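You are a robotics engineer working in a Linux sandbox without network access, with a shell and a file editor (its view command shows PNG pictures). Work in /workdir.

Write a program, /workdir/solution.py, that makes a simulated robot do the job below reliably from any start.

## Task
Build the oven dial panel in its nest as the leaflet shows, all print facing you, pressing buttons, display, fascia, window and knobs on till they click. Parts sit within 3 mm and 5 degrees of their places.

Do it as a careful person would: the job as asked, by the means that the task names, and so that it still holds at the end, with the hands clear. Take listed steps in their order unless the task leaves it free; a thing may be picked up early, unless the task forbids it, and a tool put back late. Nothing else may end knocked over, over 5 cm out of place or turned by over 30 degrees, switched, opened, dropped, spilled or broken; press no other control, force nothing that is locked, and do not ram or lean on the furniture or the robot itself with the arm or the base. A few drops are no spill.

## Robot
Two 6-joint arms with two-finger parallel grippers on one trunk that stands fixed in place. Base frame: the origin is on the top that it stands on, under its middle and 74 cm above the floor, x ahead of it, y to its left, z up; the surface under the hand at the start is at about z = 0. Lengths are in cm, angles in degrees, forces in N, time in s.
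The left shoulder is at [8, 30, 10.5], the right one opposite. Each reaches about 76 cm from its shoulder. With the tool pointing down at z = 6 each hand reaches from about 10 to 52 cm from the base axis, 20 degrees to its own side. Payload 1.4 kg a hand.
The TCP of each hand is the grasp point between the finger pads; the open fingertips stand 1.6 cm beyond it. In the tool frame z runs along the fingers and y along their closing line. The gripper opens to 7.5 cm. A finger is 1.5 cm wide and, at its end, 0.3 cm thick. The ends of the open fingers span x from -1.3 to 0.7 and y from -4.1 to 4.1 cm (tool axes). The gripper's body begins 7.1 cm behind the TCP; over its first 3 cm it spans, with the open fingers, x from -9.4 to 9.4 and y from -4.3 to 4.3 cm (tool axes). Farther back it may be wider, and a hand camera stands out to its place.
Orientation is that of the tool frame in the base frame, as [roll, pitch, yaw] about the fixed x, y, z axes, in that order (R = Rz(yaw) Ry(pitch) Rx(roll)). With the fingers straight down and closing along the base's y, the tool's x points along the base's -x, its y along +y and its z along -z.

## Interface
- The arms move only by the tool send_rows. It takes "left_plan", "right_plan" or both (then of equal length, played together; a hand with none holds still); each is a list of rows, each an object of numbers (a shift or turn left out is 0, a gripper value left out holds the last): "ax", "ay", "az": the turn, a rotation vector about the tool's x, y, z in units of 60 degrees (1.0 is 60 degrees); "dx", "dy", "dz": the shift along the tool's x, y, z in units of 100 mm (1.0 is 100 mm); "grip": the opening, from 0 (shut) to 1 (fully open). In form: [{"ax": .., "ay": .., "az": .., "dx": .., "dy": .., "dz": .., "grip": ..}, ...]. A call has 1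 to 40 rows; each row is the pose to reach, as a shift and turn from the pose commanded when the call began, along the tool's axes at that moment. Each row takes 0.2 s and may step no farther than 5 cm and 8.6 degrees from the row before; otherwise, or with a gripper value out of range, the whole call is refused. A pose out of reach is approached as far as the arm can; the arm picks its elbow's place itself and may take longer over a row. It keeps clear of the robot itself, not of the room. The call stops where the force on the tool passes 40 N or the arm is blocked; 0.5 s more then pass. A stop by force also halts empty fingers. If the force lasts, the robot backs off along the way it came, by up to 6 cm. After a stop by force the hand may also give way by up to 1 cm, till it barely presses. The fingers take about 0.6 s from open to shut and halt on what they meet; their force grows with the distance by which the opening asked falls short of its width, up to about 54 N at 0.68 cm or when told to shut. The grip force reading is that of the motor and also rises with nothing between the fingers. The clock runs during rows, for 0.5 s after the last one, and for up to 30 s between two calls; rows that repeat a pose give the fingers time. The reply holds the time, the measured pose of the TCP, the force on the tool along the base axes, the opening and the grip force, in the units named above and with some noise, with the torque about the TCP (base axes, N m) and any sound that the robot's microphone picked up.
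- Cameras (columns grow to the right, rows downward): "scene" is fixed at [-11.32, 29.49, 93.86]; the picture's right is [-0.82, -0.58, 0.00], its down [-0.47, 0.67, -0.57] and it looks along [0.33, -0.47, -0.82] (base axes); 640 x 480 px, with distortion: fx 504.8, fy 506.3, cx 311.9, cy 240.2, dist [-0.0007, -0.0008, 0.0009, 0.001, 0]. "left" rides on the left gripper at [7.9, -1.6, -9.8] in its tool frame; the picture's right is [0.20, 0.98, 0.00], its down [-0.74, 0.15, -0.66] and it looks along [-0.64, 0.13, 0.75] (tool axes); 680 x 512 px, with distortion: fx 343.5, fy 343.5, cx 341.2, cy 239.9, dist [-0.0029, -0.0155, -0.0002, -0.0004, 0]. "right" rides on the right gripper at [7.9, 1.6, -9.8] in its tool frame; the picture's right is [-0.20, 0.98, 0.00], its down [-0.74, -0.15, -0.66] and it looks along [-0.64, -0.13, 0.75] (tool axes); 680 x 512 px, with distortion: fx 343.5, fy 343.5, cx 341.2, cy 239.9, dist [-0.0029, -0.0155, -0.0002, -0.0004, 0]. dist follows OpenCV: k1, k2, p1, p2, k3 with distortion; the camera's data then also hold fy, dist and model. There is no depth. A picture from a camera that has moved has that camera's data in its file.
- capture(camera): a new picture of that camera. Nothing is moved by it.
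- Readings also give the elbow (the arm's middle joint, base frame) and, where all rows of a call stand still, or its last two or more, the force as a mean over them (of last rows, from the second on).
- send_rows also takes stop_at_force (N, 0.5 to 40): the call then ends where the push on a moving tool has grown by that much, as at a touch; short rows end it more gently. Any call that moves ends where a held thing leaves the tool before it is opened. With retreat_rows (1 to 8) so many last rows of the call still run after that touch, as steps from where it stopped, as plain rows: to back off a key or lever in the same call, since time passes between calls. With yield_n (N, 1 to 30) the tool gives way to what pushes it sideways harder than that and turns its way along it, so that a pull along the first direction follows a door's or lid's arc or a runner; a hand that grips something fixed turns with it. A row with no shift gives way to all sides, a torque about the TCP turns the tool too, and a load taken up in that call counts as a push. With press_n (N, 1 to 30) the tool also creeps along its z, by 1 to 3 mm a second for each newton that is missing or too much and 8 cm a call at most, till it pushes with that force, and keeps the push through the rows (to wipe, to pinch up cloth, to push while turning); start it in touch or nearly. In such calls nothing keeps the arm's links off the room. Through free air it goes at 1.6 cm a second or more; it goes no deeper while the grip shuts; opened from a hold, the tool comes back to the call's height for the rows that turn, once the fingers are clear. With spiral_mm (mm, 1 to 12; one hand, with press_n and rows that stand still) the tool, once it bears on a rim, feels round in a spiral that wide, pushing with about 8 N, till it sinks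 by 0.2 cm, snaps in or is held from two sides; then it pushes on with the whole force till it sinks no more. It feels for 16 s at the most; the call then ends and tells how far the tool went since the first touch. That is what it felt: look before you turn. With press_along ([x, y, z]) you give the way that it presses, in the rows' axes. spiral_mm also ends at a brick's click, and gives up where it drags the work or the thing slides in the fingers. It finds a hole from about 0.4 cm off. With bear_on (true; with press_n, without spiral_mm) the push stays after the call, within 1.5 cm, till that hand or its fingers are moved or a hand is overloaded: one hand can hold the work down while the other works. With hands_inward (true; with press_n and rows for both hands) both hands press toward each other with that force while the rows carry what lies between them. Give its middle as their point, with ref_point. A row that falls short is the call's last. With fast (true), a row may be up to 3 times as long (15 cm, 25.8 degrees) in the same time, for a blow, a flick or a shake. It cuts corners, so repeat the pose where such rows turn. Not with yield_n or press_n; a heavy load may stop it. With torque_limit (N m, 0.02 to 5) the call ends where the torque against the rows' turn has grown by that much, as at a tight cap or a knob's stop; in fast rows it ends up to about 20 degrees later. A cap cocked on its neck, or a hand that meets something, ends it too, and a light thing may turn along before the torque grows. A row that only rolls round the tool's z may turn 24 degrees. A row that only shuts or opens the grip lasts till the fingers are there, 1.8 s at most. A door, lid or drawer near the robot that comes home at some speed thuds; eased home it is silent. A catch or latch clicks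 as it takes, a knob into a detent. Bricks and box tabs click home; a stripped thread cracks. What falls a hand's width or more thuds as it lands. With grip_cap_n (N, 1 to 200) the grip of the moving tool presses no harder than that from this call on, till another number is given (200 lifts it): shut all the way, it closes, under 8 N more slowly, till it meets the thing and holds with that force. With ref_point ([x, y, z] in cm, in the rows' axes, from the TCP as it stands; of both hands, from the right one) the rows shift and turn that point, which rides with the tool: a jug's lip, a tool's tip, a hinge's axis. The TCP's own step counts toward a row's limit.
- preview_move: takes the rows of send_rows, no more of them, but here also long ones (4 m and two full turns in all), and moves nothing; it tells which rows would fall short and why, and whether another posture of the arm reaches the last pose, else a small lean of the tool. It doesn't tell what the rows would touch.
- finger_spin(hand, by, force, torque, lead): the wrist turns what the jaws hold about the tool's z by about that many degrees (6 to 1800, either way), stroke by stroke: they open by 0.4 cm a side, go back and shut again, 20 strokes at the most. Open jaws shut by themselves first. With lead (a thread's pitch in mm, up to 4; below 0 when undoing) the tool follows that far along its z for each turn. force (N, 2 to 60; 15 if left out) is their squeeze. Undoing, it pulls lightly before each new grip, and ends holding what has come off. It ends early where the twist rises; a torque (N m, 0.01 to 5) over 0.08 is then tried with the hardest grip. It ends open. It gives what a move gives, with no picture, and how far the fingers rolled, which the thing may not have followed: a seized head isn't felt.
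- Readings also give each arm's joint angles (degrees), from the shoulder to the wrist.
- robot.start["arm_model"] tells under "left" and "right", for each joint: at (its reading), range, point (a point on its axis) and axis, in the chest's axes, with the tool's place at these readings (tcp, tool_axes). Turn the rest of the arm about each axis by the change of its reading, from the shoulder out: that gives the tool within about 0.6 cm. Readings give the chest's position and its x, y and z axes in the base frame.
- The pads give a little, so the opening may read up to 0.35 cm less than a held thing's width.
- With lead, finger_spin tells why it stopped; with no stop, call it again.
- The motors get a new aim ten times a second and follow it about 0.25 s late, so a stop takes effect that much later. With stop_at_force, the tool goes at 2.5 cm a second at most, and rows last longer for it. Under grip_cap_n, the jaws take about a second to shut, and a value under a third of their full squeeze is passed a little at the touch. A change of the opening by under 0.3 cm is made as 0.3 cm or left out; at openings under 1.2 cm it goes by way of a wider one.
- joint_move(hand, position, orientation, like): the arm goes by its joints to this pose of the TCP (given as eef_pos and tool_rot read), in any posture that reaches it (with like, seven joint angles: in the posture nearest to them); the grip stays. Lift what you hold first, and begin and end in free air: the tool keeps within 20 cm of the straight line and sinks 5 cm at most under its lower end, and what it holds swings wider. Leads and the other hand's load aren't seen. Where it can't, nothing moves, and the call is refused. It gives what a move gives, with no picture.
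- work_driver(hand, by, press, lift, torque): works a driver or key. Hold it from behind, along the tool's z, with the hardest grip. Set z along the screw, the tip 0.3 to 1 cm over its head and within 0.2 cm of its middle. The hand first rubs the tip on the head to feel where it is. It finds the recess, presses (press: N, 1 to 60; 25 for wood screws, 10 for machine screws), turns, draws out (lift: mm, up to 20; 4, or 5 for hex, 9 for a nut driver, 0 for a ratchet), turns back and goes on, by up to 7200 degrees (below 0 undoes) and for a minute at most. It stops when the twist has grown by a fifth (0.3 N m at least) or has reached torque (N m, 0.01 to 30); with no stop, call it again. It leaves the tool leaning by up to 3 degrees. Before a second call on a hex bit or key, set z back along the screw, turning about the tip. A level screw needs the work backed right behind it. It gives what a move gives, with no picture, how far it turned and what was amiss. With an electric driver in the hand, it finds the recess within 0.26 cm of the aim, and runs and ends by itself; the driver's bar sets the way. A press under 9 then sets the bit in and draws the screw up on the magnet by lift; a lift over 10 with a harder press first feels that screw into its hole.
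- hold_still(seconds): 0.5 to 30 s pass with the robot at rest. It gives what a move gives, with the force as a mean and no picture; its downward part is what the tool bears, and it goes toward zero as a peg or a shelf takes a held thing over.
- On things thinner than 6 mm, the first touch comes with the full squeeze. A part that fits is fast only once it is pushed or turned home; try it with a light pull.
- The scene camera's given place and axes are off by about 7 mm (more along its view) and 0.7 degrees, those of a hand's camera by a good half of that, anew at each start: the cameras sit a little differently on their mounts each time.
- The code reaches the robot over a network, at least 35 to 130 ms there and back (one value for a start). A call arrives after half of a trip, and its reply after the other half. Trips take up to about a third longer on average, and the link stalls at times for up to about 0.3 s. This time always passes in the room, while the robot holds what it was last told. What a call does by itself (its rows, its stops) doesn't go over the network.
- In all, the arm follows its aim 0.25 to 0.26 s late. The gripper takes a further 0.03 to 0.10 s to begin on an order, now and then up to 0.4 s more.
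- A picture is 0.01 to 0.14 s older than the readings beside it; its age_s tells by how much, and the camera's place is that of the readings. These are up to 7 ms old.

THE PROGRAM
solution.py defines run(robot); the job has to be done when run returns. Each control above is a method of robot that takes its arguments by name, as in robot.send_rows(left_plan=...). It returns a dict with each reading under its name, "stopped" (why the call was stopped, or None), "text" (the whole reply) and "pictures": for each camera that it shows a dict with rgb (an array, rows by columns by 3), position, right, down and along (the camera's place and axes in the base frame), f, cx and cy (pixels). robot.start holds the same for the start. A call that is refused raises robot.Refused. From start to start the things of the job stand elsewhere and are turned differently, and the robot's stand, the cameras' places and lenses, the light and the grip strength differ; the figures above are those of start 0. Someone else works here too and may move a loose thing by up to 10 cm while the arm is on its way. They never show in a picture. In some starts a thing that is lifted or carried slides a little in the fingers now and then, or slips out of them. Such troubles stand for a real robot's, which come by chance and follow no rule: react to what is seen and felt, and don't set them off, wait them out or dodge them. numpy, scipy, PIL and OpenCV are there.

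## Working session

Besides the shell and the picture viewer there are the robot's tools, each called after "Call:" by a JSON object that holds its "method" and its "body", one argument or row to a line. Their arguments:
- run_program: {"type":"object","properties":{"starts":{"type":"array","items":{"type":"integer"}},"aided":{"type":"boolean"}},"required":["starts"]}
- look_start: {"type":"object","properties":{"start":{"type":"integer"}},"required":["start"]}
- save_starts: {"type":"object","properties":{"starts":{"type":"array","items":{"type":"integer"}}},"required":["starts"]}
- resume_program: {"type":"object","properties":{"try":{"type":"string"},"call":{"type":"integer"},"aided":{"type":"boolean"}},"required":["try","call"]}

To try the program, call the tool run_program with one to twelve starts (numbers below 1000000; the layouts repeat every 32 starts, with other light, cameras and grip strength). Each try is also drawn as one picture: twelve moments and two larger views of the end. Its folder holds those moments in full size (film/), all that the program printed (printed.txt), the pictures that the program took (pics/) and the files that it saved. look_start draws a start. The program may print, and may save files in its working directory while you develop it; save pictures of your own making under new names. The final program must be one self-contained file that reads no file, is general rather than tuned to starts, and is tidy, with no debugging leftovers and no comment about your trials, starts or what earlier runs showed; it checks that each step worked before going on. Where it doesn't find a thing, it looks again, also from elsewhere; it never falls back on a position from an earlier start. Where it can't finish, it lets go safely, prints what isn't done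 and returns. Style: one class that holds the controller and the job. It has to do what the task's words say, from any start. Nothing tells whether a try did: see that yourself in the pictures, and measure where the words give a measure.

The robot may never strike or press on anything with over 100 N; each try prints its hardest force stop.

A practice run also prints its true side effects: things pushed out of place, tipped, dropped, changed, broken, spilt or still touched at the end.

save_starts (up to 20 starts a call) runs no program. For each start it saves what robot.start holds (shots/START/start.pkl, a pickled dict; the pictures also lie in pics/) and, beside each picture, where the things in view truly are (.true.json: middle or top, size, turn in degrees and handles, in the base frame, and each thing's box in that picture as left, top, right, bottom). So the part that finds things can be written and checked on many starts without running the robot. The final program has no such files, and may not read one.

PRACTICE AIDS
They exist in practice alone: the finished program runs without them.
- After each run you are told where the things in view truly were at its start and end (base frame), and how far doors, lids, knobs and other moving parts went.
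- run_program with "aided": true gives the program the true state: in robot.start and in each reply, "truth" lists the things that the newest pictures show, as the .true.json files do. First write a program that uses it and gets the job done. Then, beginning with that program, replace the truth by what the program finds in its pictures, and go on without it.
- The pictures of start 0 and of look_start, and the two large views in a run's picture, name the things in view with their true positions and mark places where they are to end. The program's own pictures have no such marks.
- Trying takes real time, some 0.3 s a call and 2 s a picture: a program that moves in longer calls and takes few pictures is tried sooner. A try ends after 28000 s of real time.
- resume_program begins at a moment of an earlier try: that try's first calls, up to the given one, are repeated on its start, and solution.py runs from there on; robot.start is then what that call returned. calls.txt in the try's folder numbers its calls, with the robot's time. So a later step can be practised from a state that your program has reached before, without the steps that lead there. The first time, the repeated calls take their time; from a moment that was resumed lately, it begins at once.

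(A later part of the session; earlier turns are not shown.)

```bash
cd /workdir && cat src/a_geo.py src/b_shapes.py src/c_parts.py
```

```text
"""Builds the oven dial panel in its nest.

Lengths are in cm and angles in degrees. Poses are 4 x 4 matrices.
"""
from itertools import cycle, islice, product, takewhile
from types import SimpleNamespace as Record

import cv2
import numpy as np
from scipy.linalg import block_diag
from scipy.spatial.transform import Rotation

# ---------------------------------------------------------------- geometry

X, Y, Z = np.eye(3)


def shift(x=0.0, y=0.0, z=0.0):
    pose = np.eye(4)
    pose[:3, 3] = x, y, z
    return pose


def turn(axis, degrees):
    pose = np.eye(4)
    pose[:3, :3] = cv2.Rodrigues(np.radians(degrees) * np.asarray(axis, float))[0]
    return pose


def inverse(pose):
    result = np.eye(4)
    result[:3, :3] = pose[:3, :3].T
    result[:3, 3] = -pose[:3, :3].T @ pose[:3, 3]
    return result


def apply(pose, points):
    return np.asarray(points, float) @ pose[:3, :3].T + pose[:3, 3]


def to_pose(twist):
    """Pose from a shift (cm) and a rotation vector (degrees)."""
    return shift(*twist[:3]) @ turn(twist[3:], 1.0)


def to_twist(pose):
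    return np.append(pose[:3, 3], Rotation.from_matrix(pose[:3, :3]).as_rotvec(degrees=True))


def adjoint(pose):
    """Maps a small twist in the pose's own frame to the outer frame."""
    rot, (x, y, z) = pose[:3, :3], np.radians(pose[:3, 3])
    result = np.zeros((6, 6))
    result[:3, :3] = result[3:, 3:] = rot
    result[:3, 3:] = np.array([[0, -z, y], [z, 0, -x], [-y, x, 0]]) @ rot
    return result


def spread(*sigmas):
    return np.diag(np.square(sigmas))


def yaw_of(pose):
    return np.degrees(np.arctan2(pose[1, 0], pose[0, 0]))


def lean_of(pose):
    return np.degrees(np.arccos(np.clip(pose[2, 2], -1, 1)))


def unit(vectors):
    return vectors / (np.linalg.norm(vectors, axis=-1, keepdims=True) + 1e-9)


# ---------------------------------------------------------------- the arms

SHOULDER = {"left": np.array([6.0, 30.0, 10.5]), "right": np.array([6.0, -30.0, 10.5])}
JOINT_LOW = np.array([-140.0, -88.0, 20.0, -88.0, -88.0, -118.0])
JOINT_HIGH = np.array([140.0, 118.0, 175.0, 88.0, 88.0, 118.0])
UPPER_ARM, FOREARM, WRIST = 26.4, (24.5, 0.0, 6.0), 7.4
TOOL = (4.4, 0.0, 16.63)
DOWN = turn(Y, 180)


def joint_frames(hand, q):
    """The frames of the six joints and, last, of the tool."""
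    links = (turn(Z, q[0]), shift(x=2) @ turn(Y, q[1]), shift(z=UPPER_ARM) @ turn(Y, q[2] - 90),
             shift(*FOREARM) @ turn(Y, q[3] - 90), shift(z=-WRIST) @ turn(X, q[4]), turn(Z, q[5]),
             DOWN @ shift(*TOOL))
    frames = [shift(*SHOULDER[hand])]
    for link in links:
        frames.append(frames[-1] @ link)
    return frames[1:]


def tool_pose(hand, q):
    return joint_frames(hand, q)[-1]


def joint_twists(frames):
    """How a degree of each joint moves the tool, as twists in the base frame."""
    return np.column_stack([adjoint(frame)[:, axis] for frame, axis in zip(frames, (5, 4, 4, 4, 3, 5))])


def joints_for(hand, pose):
    """Joint angles that give the tool this pose; beyond the arm's length they leave the joints' range."""
    wrist = apply(pose, np.negative(TOOL)) - SHOULDER[hand]
    azimuth = np.degrees(np.arctan2(wrist[1], wrist[0]))
    pitch, side, roll = Rotation.from_matrix((turn(Z, -azimuth) @ pose @ DOWN)[:3, :3]).as_euler("YXZ")
    out, up = np.hypot(*wrist[:2]) - 2 + WRIST * np.sin(pitch), wrist[2] + WRIST * np.cos(pitch)
    forearm = np.linalg.norm(FOREARM)
    cosine = np.clip((out ** 2 + up ** 2 - UPPER_ARM ** 2 - forearm ** 2) / (2 * UPPER_ARM * forearm), -1, 1)
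    bend = np.arccos(cosine)
    shoulder = np.arctan2(out, up) - np.arctan2(forearm * np.sin(bend), UPPER_ARM + forearm * cosine)
    elbow = bend + np.arctan2(FOREARM[2], FOREARM[0])
    return np.append(azimuth, np.degrees([shoulder, elbow, pitch + np.pi - shoulder - elbow, side, roll]))


def read_tool(reply, hand):
    pose = shift(*reply[hand + "_eef_pos"])
    pose[:3, :3] = Rotation.from_euler("xyz", reply[hand + "_tool_rot"], degrees=True).as_matrix()
    return pose


def read_camera(picture):
    pose = shift(*picture["position"])
    pose[:3, :3] = Rotation.from_matrix(np.transpose([picture[k] for k in ("right", "down", "along")])).as_matrix()
    return pose


# ---------------------------------------------------------------- shapes
# A shape is a set of sample points on the edges of convex solids and printed marks. Each sample
# knows the two faces that meet there: their normals, their colours and the way out of each.

ANY = (np.nan,) * 3
TABLE, BLUE, GREEN, GRIPPER = (112, 158, 192), (48, 78, 140), (36, 92, 70), (42, 45, 47)
BLACK, DARK, GREY, LIGHT = (32, 34, 37), (68, 70, 73), (132, 137, 140), (175, 180, 180)
WHITE, GOLD, BRASS, RED = (205, 212, 208), (165, 145, 70), (90, 65, 15), (165, 48, 44)


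def rectangle(x, y, length, width):
    return np.array([x, y]) + np.array([[-1, -1], [1, -1], [1, 1], [-1, 1]]) * [length / 2, width / 2]


def circle(x, y, diameter, corners=24):
    angle = np.arange(corners) * 2 * np.pi / corners
    return np.array([x, y]) + np.column_stack([np.cos(angle), np.sin(angle)]) * diameter / 2


def rounded(length, width, radius):
    return np.vstack([circle(x, y, 2 * radius, 12)[np.arange(3 * k + 6, 3 * k + 10) % 12]
                      for k, (x, y) in enumerate(rectangle(0, 0, length - 2 * radius, width - 2 * radius))])


def edge(start, end, normals, insides, colours, behind, crease=True, spacing=0.25):
    """Samples of the edge between two faces; `insides` holds a point of each face."""
    start, end = np.asarray(start, float), np.asarray(end, float)
    length, along = np.linalg.norm(end - start), unit(end - start)
    count = max(1, int(length / spacing + 0.1337))
    outs = unit(np.cross(along, normals))
    outs *= np.sign(np.sum(outs * (start - np.asarray(insides)), axis=1, keepdims=True))
    rest = np.concatenate([along, *normals, *outs, *colours, behind, [crease]])
    points = start + np.outer((np.arange(count) + 0.5) / count, end - start)
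    return np.hstack([points, np.tile(rest, (count, 1))])


def mark(outline, z, colour, behind):
    """A flat, convex patch that faces up."""
    ring = np.column_stack([outline, np.full(len(outline), z)])
    edges = [edge(a, b, [Z, -Z], [ring.mean(0)] * 2, [colour, colour], behind)
             for a, b in zip(ring, np.roll(ring, -1, 0))]
    return Record(edges=np.vstack(edges), solids=[])


def solid(tiers, colour, side=None, behind=ANY, show="top sides foot"):
    """A convex solid through (outline, height) tiers, from the foot up; `show` names its usable edges."""
    rings = np.array([np.column_stack([outline, np.full(len(outline), z)]) for outline, z in tiers])
    onward, count = np.roll(rings, -1, 1), rings.shape[1]
    walls = unit(np.cross(onward[:-1] - rings[:-1], rings[1:] - rings[:-1]))
    normals = np.concatenate([np.tile(-Z, (1, count, 1)), walls, np.tile(Z, (1, count, 1))])
    middles = np.concatenate([np.tile(rings[0].mean(0), (1, count, 1)),
                              (rings[:-1] + onward[:-1] + rings[1:] + onward[1:]) / 4,
                              np.tile(rings[-1].mean(0), (1, count, 1))])
    crease, side = side is not None, colour if side is None else side
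    edges = [np.zeros((0, 28))]
    for k, i in product(range(len(rings)), range(count)):
        top = k == len(rings) - 1
        if ("top" if k else "foot") in show:
            edges.append(edge(rings[k, i], onward[k, i], normals[[k + 1, k], i], middles[[k + 1, k], i],
                              [colour if top else side, side], behind, crease and top))
        if k and "sides" in show:
            edges.append(edge(rings[k - 1, i], rings[k, i], normals[k, [i - 1, i]], middles[k, [i - 1, i]],
                              [side, side], behind, False, 0.2))
    planes = np.dstack([normals, np.sum(normals * middles, axis=2)]).reshape(-1, 4)
    return Record(edges=np.vstack(edges), solids=[planes[count - 1:1 - count]])


def block(outline, foot, top, *looks, **more):
    return solid([(outline, foot), (outline, top)], *looks, **more)


def bulk(x, y, length, width, foot, top):
    """A box that is in the way but shows no edges."""
    return block(rectangle(x, y, length, width), foot, top, ANY, show="")


def hollow(shape):
    """The same edges, hiding nothing."""
    return Record(edges=shape.edges, solids=[])


def plain(shape):
    """The same solids, showing no edges."""
    return Record(edges=shape.edges[:0], solids=shape.solids)


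def joined(shapes):
    return Record(edges=np.vstack([s.edges for s in shapes]), solids=[p for s in shapes for p in s.solids])


def moved(shape, pose):
    edges, rot = shape.edges.copy(), pose[:3, :3]
    edges[:, :18] = (edges[:, :18].reshape(-1, 3) @ rot.T).reshape(-1, 18)
    edges[:, :3] += pose[:3, 3]
    solids = [np.column_stack([p[:, :3] @ rot.T, p[:, 3] + p[:, :3] @ rot.T @ pose[:3, 3]])
              for p in shape.solids]
    return Record(edges=edges, solids=solids)


def hidden(points, eye, solids):
    """Which points some solid hides from the eye."""
    rays = eye - points
    points = points + 0.04 * unit(rays)
    result = np.zeros(len(points), bool)
    for planes in solids:
        speed, room = rays @ planes[:, :3].T, planes[:, 3] - 0.02 - points @ planes[:, :3].T
        when = room / np.where(speed == 0, 1e-9, speed)
        enter, leave = np.where(speed < 0, when, 0).max(1), np.where(speed >= 0, when, 1).min(1)
        result |= np.maximum(enter, 0) < leave
    return result


def visible_edges(shape, eye):
    """The samples that the eye sees, with the way across each and the colours on its two sides."""
    edges = shape.edges
    rays = unit(eye - edges[:, :3])
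    first, second = np.sum(rays * edges[:, 6:9], 1), np.sum(rays * edges[:, 9:12], 1)
    grazed = (abs(first) < 0.25) & (abs(first + second) < 1e-6)  # marks that are seen from the side
    first, second = first > 0, second > 0
    index = np.flatnonzero(((first != second) | (first & (edges[:, 27] > 0))) & ~grazed)
    index = index[~hidden(edges[index, :3], eye, shape.solids)]
    edges, first, both = edges[index], first[index, None], (first & second)[index, None]
    return Record(index=index, points=edges[:, :3], along=edges[:, 3:6],
                  across=np.where(first, edges[:, 12:15], edges[:, 15:18]),
                  inner=np.where(first, edges[:, 18:21], edges[:, 21:24]),
                  outer=np.where(both, edges[:, 21:24], edges[:, 24:27]))


def distances(points, solids):
    """How far each point lies outside the nearest solid, at least."""
    planes, starts = np.vstack(solids), np.cumsum([0] + [len(planes) for planes in solids[:-1]])
    return np.maximum.reduceat(points @ planes[:, :3].T - planes[:, 3], starts, axis=-1).min(-1)


# ---------------------------------------------------------------- the things of the job
# In its own frame a thing's x runs along its length and its print reads from -y.

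BUTTON_COLOURS = {"red": RED, "orange": (190, 110, 40), "yellow": (200, 184, 52), "white": WHITE,
                  "blue": (52, 92, 172), "green": (45, 135, 70)}
SWITCHES = (-7.7, -5.9, -4.1, 4.1, 5.9, 7.7)
POSTS = tuple(product((-10.0, 10.0), (1.4, -1.4)))
SHAFTS = (-10.6, 10.6)
KEY = (-6.0, 0.8)


def nest_shape():
    guides = [(x, 0, 1.2, 3.6) for x in (-13.6, 13.6)]
    guides += [(x, y, 2.4, 1.2) for x, y in product((-10.75, 10.75), (-3.53, 3.53))]
    bevel = [(rectangle(0, 0, 29.72, 9.43), -0.13), (rectangle(0, 0, 29.6, 9.3), 0)]
    return joined([solid(bevel, LIGHT, None, TABLE, "top foot"), bulk(0, 0, 29.6, 9.3, -0.8, -0.2),
                   mark(rectangle(0, -4.06, 9, 1.26), 0, ANY, ANY),
                   block(circle(*KEY, 0.78, 12), 0, 0.5, RED, None, LIGHT, "sides foot"),
                   *(mark(circle(x, y, 0.82, 12), 0.11, ANY, ANY) for x, y in rectangle(0, 0, 27.88, 7.56)),
                   *(solid([(rectangle(x, y, a, b), 0), (rectangle(x, y, a, b), 0.35),
                            (rectangle(x, y, a - 0.5, b - 0.5), 0.6)], ANY) for x, y, a, b in guides)])


def plate_shape(ground=None):
    """The plate's rim shows only against a known ground."""
    rims = [hollow(block(rectangle(0, 0, 26, 5.8), 0, 0.8, GREY, None, ground))] if ground else []
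    return joined([*rims, bulk(0, 0, 25.9, 5.7, 0, 0.25),
                   *(bulk(0, y, 24, 0.12, 0, 1.15) for y in (-2.55, 2.55)),
                   *(bulk(x, 0, 0.12, 3.9, 0, 1.15) for x in (-12.64, 12.64)),
                   mark(circle(*KEY, 1.81), 0.3, RED, GREY), mark(circle(*KEY, 0.96, 12), 0.3, GREY, RED),
                   *(block(circle(x, y, 0.4, 8), 0.3, 1.2, DARK, None, GREY, "sides foot") for x, y in POSTS),
                   *(bulk(x, y, 0.25, 0.25, 0.3, 2.8) for x, y in POSTS)])


def board_shape():
    pieces = [block(rectangle(0, 0, 24.8, 4.62), -0.17, 0, GREEN, (110, 130, 110)),
              block(rectangle(0, 0.4, 3.8, 0.9), 0, 0.58, BLACK, None, GREEN)]
    for x, y in POSTS:
        pieces += [mark(circle(x, y, 0.85, 12), 0, GOLD, GREEN), mark(circle(x, y, 0.5, 8), 0, BLACK, GOLD)]
    for x in SHAFTS:
        pieces += [block(rectangle(x, 0, 1.4, 1.4), 0, 0.8, LIGHT, None, GREEN, "top"),
                   block(circle(x, 0, 0.88, 12), 0.8, 1.8, ANY, show="sides"),
                   block(circle(x, 0, 0.6, 12), 1.8, 2.6, ANY, show="sides"), bulk(x, 0, 0.3, 0.3, 2.6, 3.1)]
    for x, colour in zip(SWITCHES, BUTTON_COLOURS.values()):
        pieces += [mark(rectangle(x, -1.15, 1.22, 0.47), 0, colour, GREEN),
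                   block(rectangle(x, 0, 1.2, 1.2), 0, 0.4, BLACK, None, GREEN), bulk(x, 0, 0.3, 0.3, 0.4, 1.1)]
    return joined(pieces)


def fascia_shape(holes=()):
    return joined([block(rectangle(0, 0, 26, 5.8), -3.3, 0, BLACK), mark(rectangle(0, 0, 5.2, 2.4), 0, ANY, ANY),
                   mark(rectangle(0, 2.09, 16.9, 0.12), 0, WHITE, BLACK),
                   *(mark(circle(x, 0, 1.09 if x in SHAFTS else 1.55, 16), 0, ANY, ANY) for x in holes)])


def display_shape():
    body, face = rectangle(0, 0, 5.0, 2.2), rectangle(0, 0, 4.84, 2.05)
    return joined([block(body, -0.89, 0, WHITE, show="sides foot"),
                   hollow(solid([(body, -0.89), (face, 0)], BLACK, WHITE, show="top")),
                   block(rectangle(0, 0.4, 3.0, 0.25), -1.4, -0.89, GOLD, show="sides foot"),
                   mark(rectangle(0, 0.2, 3.85, 1.25), 0, WHITE, BLACK),
                   *(mark(circle(x, y, 0.33, 6), 0, BLACK, WHITE)
                     for x, y in product((-1.56, -0.695, 0.695, 1.56), (0.44, -0.03)))])


def window_shape():
    return joined([block(rectangle(0, 0, 5.8, 3.0), -0.55, 0, LIGHT, DARK, show="top"),
                   mark(rectangle(0, 0, 4.67, 1.87), 0, BLACK, LIGHT)])


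def button_shape(colour):
    return block(circle(0, 0, 1.4, 28), -1.8, -0.05, colour)


def spacer_shape():
    return joined([block(circle(0, 0, 1.2, 24), -1.8, 0, GOLD, BRASS),
                   mark(circle(0, 0, 0.5, 12), -0.05, BLACK, GOLD)])


def knob_shape():
    return joined([block(circle(0, 0, 2.8), -1.8, -0.05, BLACK), mark(circle(0, 0, 2.42), 0, LIGHT, BLACK)])


def tray_shape():
    tiers = [(rounded(26.8, 12.27, 0.77), -0.4), (rounded(27, 12.5, 0.77), 0.7)]
    return joined([hollow(solid(tiers, DARK, None, TABLE, "top foot")), bulk(0, 0, 26, 11.5, -0.4, 0),
                   *(bulk(0, y, 26, 0.3, 0, 0.65) for y in (-5.95, 5.95)),
                   *(bulk(x, 0, 0.3, 11.5, 0, 0.65) for x in (-13.2, 13.2))])


def rest_shape():
    return joined([block(rectangle(0, 0, 22, 12.4), -0.3, 0, BLUE, None, TABLE),
                   *(bulk(x, -3, 0.8, 5.6, 0, 1.1) for x in (-6, 6)),
                   *(bulk(x, 3.8, 5.8, 3.2, 0, 0.6) for x in (-4.5, 4.5))])


def finger_shape(opening):
    """The outline that the open fingers show to the hand's camera, in the tool's frame."""
    corners = np.array([[0.666, 2.387, -5.158], [0.667, 0.756, -1.253], [0.651, 0.379, 0.939], [0.333, 0.031, 1.606],
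                        [-0.737, -0.038, 1.182], [-5.124, 0.239, -3.679], [0.696, 0.01, 1.366], [0.696, 0.13, 1.366]])
    edges = []
    for side, (i, count) in product((1, -1), ((0, 30), (1, 16), (3, 6), (4, 40), (6, 4))):
        start, end, inside = (np.array([*corners[i:i + 2], (-0.5, 0.6, -4)]) + [0, opening / 2, 0]) * [1, side, 1]
        start, end = start + (end - start) * 0.08, end + (start - end) * 0.08
        normal = unit(np.cross(end - start, inside - start))
        edges.append(edge(start, end, [normal, -normal], [inside] * 2, [BLACK] * 2, GREY,
                          spacing=np.linalg.norm(end - start) / count))
    return Record(edges=np.vstack(edges), solids=[])


def grips(width, depth, yaws=(0, 180), at=(0.0, 0.0, 0.0), cost=0.0, tilts=(0, 15, 30, 42), rolls=(0,), swings=(0,)):
    """Ways to hold a thing with the fingertips `depth` below the point `at`, tilted about their closing line.

    A grip whose closing line is skew, by a roll or a swing, reaches farther but only serves to move the thing.
    """
    def pose(yaw, roll, tilt):
        return shift(*at) @ shift(z=0.45 - depth) @ turn(Z, yaw) @ turn(X, roll) @ turn(Y, -tilt) @ DOWN @ shift(z=-1.15)

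    angles = (sorted({*some, *np.negative(some)}) for some in (tilts, rolls, swings))
    return [Record(pose=pose(yaw + swing, roll, tilt), shut=pose(yaw + swing / 2, roll / 2, tilt), width=width,
                   tilt=abs(tilt), skew=np.hypot(roll, swing),
                   cost=cost + (min(abs(tilt), 45) / 20) ** 2 + np.hypot(roll, swing) / 3)
            for yaw, tilt, roll, swing in product(yaws, *angles)]


def kind(shape, length, width, low, high, colours, **more):
    """What is known of a kind of thing.

    `low` and `high` bound it along its z; `colours` fill its outline at the z of `face`, but for a `core`.
    A keyed thing has a right way round. It lies `raised` above the table (mean and deviation), perhaps on
    the things named in `lies_on`, and `leans` by about that much round its x and y, unless it lies `flat`.
    A part meets the panel `entry` above its seat, and needs force from the height `tight` on. One that `clicks` is pressed with the fingers `span` apart.
    """
    facts = dict(shape=shape, length=length, width=width, low=low, high=high, colours=colours, core=None, count=1,
                 face=0.0, round=length == width, keyed=False, raised=(0.0, 0.02), leans=(0.1, 0.05), flat=True,
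                 lies_on=(), grips=[], entry=0.0, tight=0.0, clicks=False, span=0.0, opening=None, stances=[shift(z=-low)],
                 carried=shape, fitted=shape, askew=None)
    return Record(**{**facts, **more})


def small(shape, width, colours, **more):
    return kind(shape, width, width, -1.8, 0.0, colours, raised=(0.3, 0.25), leans=(3.0, 3.0),
                lies_on=("tray", "rest"), grips=grips(width, 1.1, yaws=(0,)), **more)


GROUND = ("nest", "tray", "rest")
SOCKET = (0.0, 0.4, 0.58)
KINDS = {
    "nest": kind(nest_shape(), 29.6, 9.4, -0.8, 0.6, [LIGHT, WHITE], keyed=True),
    "leaflet": kind(bulk(0, 0, 42, 29.7, -14, 0), 42.0, 29.7, -14.0, 0.0, [LIGHT, (215, 215, 205), (150, 152, 145)]),
    "tray": kind(tray_shape(), 27.0, 12.5, -0.4, 0.7, [DARK], face=0.3),
    "rest": kind(rest_shape(), 22.0, 12.4, -0.3, 1.1, [BLUE, GREEN], keyed=True),
    "plate": kind(plate_shape((150, 175, 192)), 26.0, 5.8, 0.0, 2.8, [GREY], keyed=True, face=0.5, raised=(0.0, 0.3),
                  leans=(2.0, 1.0), entry=1.0, carried=plate_shape((175, 185, 192)), fitted=plate_shape(),
                  grips=[g for x in (0, -4, 4) for g in grips(5.8, 0.0, at=(x, 0, 0.2), cost=abs(x) / 3)]),
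    "fascia": kind(fascia_shape(SHAFTS + SWITCHES), 26.0, 5.8, -3.3, 0.0, [BLACK, (45, 50, 55)], keyed=True, face=-1.5,
                   raised=(0.0, 0.3), leans=(2.0, 1.0), entry=0.65, clicks=True, span=4.1, opening=(5.0, 2.2),
                   fitted=fascia_shape(),
                   grips=[g for x in (0, -4, 4) for g in grips(5.8, 1.9, at=(x, 0, 0), cost=abs(x) / 2)]
                   + grips(5.8, 1.8, rolls=(9, 16))),
    "board": kind(board_shape(), 24.8, 4.6, -0.16, 3.2, [GREEN, (70, 112, 95)], keyed=True, raised=(0.9, 0.8),
                  leans=(7.0, 3.0), flat=False, lies_on=GROUND + ("plate", "fascia"), entry=0.7,
                  grips=grips(3.8, 0.5, (90, 270), SOCKET) + grips(0.9, 0.5, (0, 180), SOCKET, 1.0)),
    "window": kind(window_shape(), 5.8, 3.0, -0.9, 0.0, [GREY, LIGHT], core=(4.67, 1.87, [BLACK, (35, 42, 60)]),
                   raised=(0.8, 0.5), leans=(3.0, 2.0), lies_on=GROUND, entry=0.4, tight=0.15, clicks=True,
                   grips=grips(3.0, 0.45, yaws=(0,)) + grips(5.8, 0.45, yaws=(90,), cost=1.0)),
    "display": kind(display_shape(), 5.0, 2.2, -1.4, 0.0, [BLACK, DARK], core=(3.85, 1.25, [DARK, GREY, LIGHT]),
                    askew=dict(colours=[BLACK, DARK, GREY, LIGHT, WHITE], core=None, face=-0.5), keyed=True,
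                    raised=(0.1, 0.5), leans=(20.0, 6.0), lies_on=GROUND, entry=0.6, tight=0.6, clicks=True,
                    stances=[shift(z=z) @ turn(X, lean) for z, lean in ((1.26, 20), (1.4, 0), (1.4, 35), (1.6, -20))],
                    grips=grips(2.2, 0.65) + grips(2.2, 0.8, rolls=(10, 20))
                    + grips(5.0, 0.7, (90, 270), cost=0.5, tilts=(0, 15, 30, 42, 52, 62, 72), swings=(0, 8, 15))),
    "knob": small(knob_shape(), 2.8, [LIGHT, WHITE], count=2, entry=1.2, clicks=True),
    **{name: small(button_shape(colour), 1.4, [colour, np.multiply(colour, 0.8 if colour is WHITE else 0.55)],
                   face=-0.7, entry=0.7, clicks=True) for name, colour in BUTTON_COLOURS.items()},
    "spacer": small(spacer_shape(), 1.2, [GOLD, BRASS], count=4, face=-0.6, entry=2.5),
}

# The leaflet's steps: each part, what it sits on, and its seat in the nest's frame.
STEPS = [Record(name=name, base=base, seat=shift(*at)) for name, base, at in (
    ("plate", "nest", (0, 0, 0)), *(("spacer", "nest", (x, y, 2.1)) for x, y in POSTS), ("board", "nest", (0, 0, 2.26)),
    *((name, "board", (x, 0, 4.48)) for name, x in zip(BUTTON_COLOURS, SWITCHES)), ("display", "board", (0, 0, 3.71)),
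    ("fascia", "nest", (0, 0, 4.1)), ("window", "nest", (0, 0, 4.8)),
    *(("knob", "board", (x, 0, 6.0)) for x in SHAFTS))]
```

```bash
cd /workdir && cat src/d_vision.py
```

```text
# ---------------------------------------------------------------- measuring in a picture

def project(view, points):
    """Pixels of points given in the camera's frame; NaN for those far outside the view."""
    depth = np.where(points[..., 2] > 0.5, points[..., 2], np.nan)
    x, y = points[..., 0] / depth, points[..., 1] / depth
    r2 = x * x + y * y
    r2 = np.where(r2 < 3.0, r2, np.nan)
    k1, k2, p1, p2, k3 = view.dist
    radial = 1 + r2 * (k1 + r2 * (k2 + r2 * k3))
    return np.stack([view.cx + view.fx * (x * radial + 2 * p1 * x * y + p2 * (r2 + 2 * x * x)),
                     view.cy + view.fy * (y * radial + p1 * (r2 + 2 * y * y) + 2 * p2 * x * y)], -1)


def sample(image, pixels, how=cv2.INTER_LINEAR):
    return cv2.remap(image, np.nan_to_num(pixels, nan=-9.0).astype(np.float32), None, how)


def tone(rgb):
    """Colour as (a third of log brightness, red against green, blue against green)."""
    red, green, blue = np.moveaxis(np.log(np.asarray(rgb, np.float32) + 14), -1, 0)
    return np.stack([(red + green + blue) / 9, red - green, blue - green], -1)


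def make_view(picture, gains=None):
    """A picture, balanced so that the table top has its usual colour; a first balance comes from the grey gripper."""
    rgb = picture["rgb"].astype(np.float32)
    if gains is None:
        gains = GRIPPER / np.median(rgb[-50:, 280:400], axis=(0, 1))
    few = rgb[::4, ::4].reshape(-1, 3)
    light, red, blue = (tone(few * gains) - tone(TABLE)).T
    table = few[(np.hypot(red, blue) < 0.14) & (abs(light) < 0.25)]
    if len(table) > 600:
        gains = TABLE / np.median(table, axis=0)
    rgb = cv2.GaussianBlur(rgb * np.float32(gains), (0, 0), 0.6)
    return Record(rgb=rgb, gains=gains, free=np.ones(rgb.shape[:2], np.uint8), fx=picture["f"],
                  fy=picture.get("fy", picture["f"]), cx=picture["cx"], cy=picture["cy"],
                  dist=np.asarray(picture.get("dist", np.zeros(5)), float))


def find_edges(view, seen, pose, reach):
    """For each sample, the steps in colour that lie within `reach` pixels across its edge."""
    pixels = project(view, apply(pose, seen.points))
    along = project(view, apply(pose, seen.points + 0.01 * seen.along)) - pixels
    normals = unit(along)[:, ::-1] * [1, -1]
    across = project(view, apply(pose, seen.points + 0.01 * seen.across)) - pixels
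    normals *= np.sign(np.sum(normals * across, 1, keepdims=True))
    usable = np.flatnonzero(np.isfinite(normals).all(1) & (sample(view.free, pixels[None], cv2.INTER_NEAREST)[0] > 0))
    if len(usable) < 4:
        return None
    pixels, normals = pixels[usable], normals[usable]
    step = 0.5 if reach < 6 else 1.0
    offsets, gap = np.arange(-reach - 2, reach + 2.01, step), int(1 / step)
    line = pixels[:, None] + normals[:, None] * offsets[None, :, None]
    profile = sum(sample(view.rgb, line + k * normals[:, None, ::-1] * [1, -1]) for k in (-1, 0, 1)) / 3
    slope = np.linalg.norm(profile[:, 3 * gap:-gap] - profile[:, gap:-3 * gap], axis=2)
    tones, offsets = tone(profile), offsets[2 * gap:-2 * gap]
    before, after = tones[:, :-4 * gap], tones[:, 4 * gap:]
    inner, outer = tone(seen.inner[usable])[:, None], tone(seen.outer[usable])[:, None]
    wanted = np.where(np.isnan(outer), (before + after) / 2, outer) - inner
    agreement = np.nan_to_num(np.sum(unit(after - before) * unit(wanted), 2), nan=1.0)
    agreement = np.clip(np.where(np.isnan(outer[..., 0]), agreement * 5, agreement * 2 - 0.3), 0, 1)
    left, middle, right = slope[:, :-2], slope[:, 1:-1], slope[:, 2:]
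    peak = (middle > left) & (middle >= right)
    peak &= sample(view.free, line[:, 2 * gap + 1:-2 * gap - 1], cv2.INTER_NEAREST) > 0
    strength = peak * agreement[:, 1:-1] * middle ** 2 / (middle ** 2 + 14.0 ** 2)
    place = offsets[1:-1] + step * 0.5 * (left - right) / np.minimum(left - 2 * middle + right, -1e-6)
    best = np.argsort(-strength, 1)[:, :4]
    return Record(usable=usable, points=seen.points[usable], pixels=pixels, normals=normals,
                  place=np.take_along_axis(np.where(peak, place, 0), best, 1),
                  strength=np.take_along_axis(strength, best, 1))


def match(view, found, pose, width):
    """Distance from each sample to its likeliest step, and that step's weight."""
    moved_by = np.sum((project(view, apply(pose, found.points)) - found.pixels) * found.normals, 1)
    gaps = found.place - np.nan_to_num(moved_by, nan=99.0)[:, None]
    weights = found.strength / (1 + (gaps / width) ** 2) ** 2
    rows, best = np.arange(len(gaps)), weights.argmax(1)
    return gaps[rows, best], weights[rows, best]


def slopes(view, found, pose):
    """Pixels that each sample moves across its edge per unit twist of the shape."""
    points = apply(pose, found.points)
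    gain = found.normals * [view.fx, view.fy] / points[:, 2:]
    push = np.column_stack([gain, -np.sum(gain * points[:, :2], 1) / points[:, 2]]) @ pose[:3, :3]
    return np.hstack([push, np.radians(np.cross(found.points, push))])


def fit(view, shape, guess, doubt, reaches=(10, 5, 3), start=None):
    """The shape's pose in the camera's frame, from a guess and its covariance `doubt`.

    The result also holds what the picture tells of the pose, and the share and number of samples that lie on an edge.
    """
    pose, prior = guess if start is None else start, np.linalg.inv(doubt)
    for reach in reaches:
        seen = visible_edges(shape, inverse(pose)[:3, 3])
        found = find_edges(view, seen, pose, reach) if len(seen.index) else None
        if found is None:
            return Record(pose=guess, share=0.0, count=0.0, merit=0.0, information=np.zeros((6, 6)))
        for width in reach * np.array([0.8, 0.6, 0.45, 0.35, 0.3]):
            gaps, weights = match(view, found, pose, width)
            slope = slopes(view, found, pose)
            weighted = slope.T * weights / max(1.0, width / 2) ** 2
            information = weighted @ slope
            pull = weighted @ gaps - prior @ to_twist(inverse(guess) @ pose)
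            pose = pose @ to_pose(np.linalg.solve(information + prior, pull))
    # Long edges fit anywhere along their length, so the samples that fix that place have half the say.
    weights, lengthwise = match(view, found, pose, 1.6)[1], slope[:, 0] ** 2
    lengthwise += 4 * np.mean(np.sum(slope[:, :2] ** 2, 1)) / len(slope)
    share = np.sqrt(weights.mean() * np.average(weights, weights=lengthwise))
    return Record(pose=pose, information=information, share=share, count=share * len(weights),
                  merit=share ** 2 * len(weights), found=found)


def fit_widely(view, shape, guess, doubt):
    """As fit, but tried from enough starts to cover the doubt."""
    points = visible_edges(shape, inverse(guess)[:3, 3]).points
    pixels = project(view, apply(guess, points))
    shown = sample(view.free, pixels[None], cv2.INTER_NEAREST)[0] > 0 if len(points) else []
    if np.sum(shown) < 4:
        return fit(view, shape, guess, doubt)
    root = np.linalg.cholesky(doubt)
    moves = [(project(view, apply(guess @ to_pose(0.01 * twist), points)) - pixels)[shown].ravel() for twist in root.T]
    ways, sizes, _ = np.linalg.svd(np.nan_to_num(moves) / (0.01 * np.sqrt(np.sum(shown))), full_matrices=False)
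    steps = [np.arange(-n, n + 1) * 14 / max(size, 1.0)
             for size, most in zip(sizes, (4, 3, 1)) for n in [min(most, int(size / 6))]]
    starts = [guess @ to_pose(root @ ways[:, :3] @ step) for step in product(*steps)]
    if len(starts) > 3:
        starts = [guess, *sorted(starts, key=lambda start: -fit(view, shape, guess, doubt, (10,), start).merit)[:3]]
    reaches = (12, 6, 3) if sizes[0] > 2.5 else (7, 4, 3)
    return max((fit(view, shape, guess, doubt, reaches, start) for start in starts), key=lambda f: f.merit)


def polish(view, shape, guess, doubt, best, effort):
    """Refits from random poses near a poor fit, half of them turned back toward the guess, to leave wrong edges."""
    chance, prior = np.random.default_rng(0), np.linalg.inv(doubt)
    for tries, (pixels, back) in enumerate(cycle(product((3, 6, 12), (0, 1)))):
        if best.share < 0.2 or tries >= effort * (0.8 - best.share):
            return best
        slope = slopes(view, best.found, best.pose)
        leverage = slope.T @ slope / len(slope)
        if pixels < 3 * np.sqrt(np.trace(leverage @ doubt)):
            twist = np.linalg.cholesky(np.linalg.inv(prior + 3 * leverage / pixels ** 2)) @ chance.normal(size=6)
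            twist[2:] += back * chance.uniform() * to_twist(inverse(best.pose) @ guess)[2:]
            other = fit(view, shape, guess, doubt, (pixels + 1, 3), best.pose @ to_pose(twist))
            best = other if other.merit > 1.04 * best.merit else best


def fit_well(view, shape, guess, doubt):
    return polish(view, shape, guess, doubt, fit_widely(view, shape, guess, doubt), 80)


def box_corners(kind, margin=0.0):
    x, y = kind.length / 2 + margin, kind.width / 2 + margin
    return np.array(list(product((-x, x), (-y, y), (kind.low, kind.high))))


def likeness(tones, colours):
    """How near tones come to one of the colours; hue counts more than saturation."""
    best = 0.0
    for light, *chroma in tone(colours):
        (red, blue), strength = unit(np.add(chroma, 1e-4)), np.hypot(*chroma)
        scales = [[1 / 0.15, 0, 0], np.divide([0, red, blue], 0.16 + 0.17 * strength), np.divide([0, -blue, red], 0.16)]
        gaps = (tones - np.float32([light, *chroma])) @ np.float32(scales).T
        best = np.maximum(best, np.exp(-0.5 * np.sum(gaps ** 2, -1)))
    return best


def spot(view, camera, kind, free):
    """Level poses, with scores, where a thing's colours fill its outline and the ground shows round it.

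    `free` is 0 where not to look, and 2 on what the thing may lie on.
    """
    scale = np.clip(10 / kind.width, 1.5, 5.0)
    x, y = np.meshgrid(np.arange(max(camera[0, 3] - 55, -5), 72, 1 / scale),
                       np.arange(camera[1, 3] - 55, camera[1, 3] + 55, 1 / scale))
    level = np.full(x.shape, kind.raised[0] - kind.low + kind.face)
    pixels = project(view, apply(inverse(camera), np.dstack([x, y, level])))
    free, tones = sample(free, pixels, cv2.INTER_NEAREST), tone(sample(view.rgb, pixels))
    near = np.min([np.hypot(x - at[0], y - at[1]) for at in SHOULDER.values()], 0) < 68
    body = likeness(tones, kind.colours)
    ground = np.maximum(likeness(tones, [TABLE]), np.where(free == 2, 1.0, 0.45) * (1 - body))
    layers = [ground - 0.35, body - 0.25] + ([likeness(tones, kind.core[2]) - 0.25] if kind.core else [])
    size = int((np.hypot(kind.length, kind.width) / 2 + 2) * scale)
    u, v = np.meshgrid(*[np.arange(-size, size + 1) / scale] * 2)
    yaws, scores = [0] if kind.round else np.arange(0, 180, 5 if kind.length > 10 else 15), []
    for yaw in np.radians(yaws):
        along, across = abs(u * np.cos(yaw) + v * np.sin(yaw)), abs(v * np.cos(yaw) - u * np.sin(yaw))
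        out = np.maximum(along - kind.length / 2, across - kind.width / 2)
        out = np.hypot(u, v) - kind.width / 2 if kind.round else out
        core = (along < kind.core[0] / 2) & (across < kind.core[1] / 2) if kind.core else np.False_
        zones = (out > 0.4) & (out < 1.4), (out < 0) & ~core, core
        means = [cv2.filter2D(np.float32(layer * (free > 0)), -1, np.float32(zone / zone.sum()),
                              borderType=cv2.BORDER_CONSTANT) for layer, zone in zip(layers, zones)]
        scores.append(np.prod(np.maximum(means, 0), 0) ** (1 / len(means)) / 0.7)
    best, which, found = np.max(scores, 0) * near, np.argmax(scores, 0), []
    for _ in range(3):
        i = np.unravel_index(best.argmax(), best.shape)
        if best[i] > 0.25:
            found.append((best[i], shift(x[i], y[i], kind.raised[0] - kind.low) @ turn(Z, yaws[which[i]])))
        best[np.hypot(x - x[i], y - y[i]) < max(kind.width, 1.5)] = 0
    return found


# The outlines of a finger (y from its pad outward), of the two carriages and of the gripper's body.
FINGER = np.array([[0.7, 2.4, -7.4], [0.7, 2.4, -5.16], [-5.15, 0.2, -3.68], [0.7, 0.0, -7.4], [-5.15, 0.2, -7.4],
                   [0.68, 0.76, -1.25], [0.68, 0.0, -1.25], [-2.95, 0.0, -1.25]])
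FINGER_END = np.array([[0.68, 0.76, -1.25], [0.68, 0.0, -1.25], [-2.95, 0.0, -1.25], [0.68, 0.38, 0.95],
                       [0.7, 0.12, 1.4], [0.7, 0.0, 1.4], [0.33, 0.03, 1.6], [-0.75, 0.0, 1.2]])
CARRIAGES = (np.array(list(product((-3.0, 1.1), (-3.7, 2.4), (-9.5, -6.6)))),
             np.array(list(product((-9.0, -2.0), (-3.7, 2.4), (-9.5, -6.6)))))
BODY = np.array(list(product((-9.0, 0.5), (-4.6, 4.6), (-14.0, -7.2))))


def cover(view, free, points, margin, value=0):
    """Fills the convex outline of points in the camera's frame."""
    if points[:, 2].max() < 1:
        return
    pixels = points[:, :2] / np.maximum(points[:, 2:], 0.3) * [view.fx, view.fy] + [view.cx, view.cy]
    exact = project(view, points)
    hull = cv2.convexHull(np.where(np.isnan(exact), pixels, exact).round().astype(np.int32))
    cv2.fillConvexPoly(free, hull, value)
    cv2.polylines(free, [hull], True, value, 2 * margin + 1)


def blanked(view, kind, pose):
    """The view less the pixels that a thing hides; its pose is in the camera's frame."""
    outline = circle(0, 0, kind.width, 12) if kind.round else rectangle(0, 0, kind.length, kind.width)
    free = np.ones_like(view.free)
    cover(view, free, apply(pose, [(x, y, z) for x, y in outline for z in (kind.low, min(kind.high, 1.1))]), 3)
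    if kind.opening:
        cover(view, free, apply(pose, [(x, y, 0) for x, y in rectangle(0, 0, *kind.opening) * 0.9]), 0, 1)
    return Record(**{**vars(view), "free": free * view.free})


def cover_gripper(view, hand, mount, opening, margin=3):
    """Marks the pixels that the gripper fills; `mount` is the camera's pose in the tool's frame."""
    near = 1 if hand == "left" else -1
    pieces = [(FINGER, 1), (FINGER, -1), (FINGER_END, 1), (FINGER_END, -1), (CARRIAGES[0], near),
              (CARRIAGES[1], -near)]
    for points, side in pieces:
        cover(view, view.free, apply(inverse(mount), (points + [0, opening / 2, 0]) * [1, side, 1]), margin)
    cover(view, view.free, apply(inverse(mount), BODY), margin)
```

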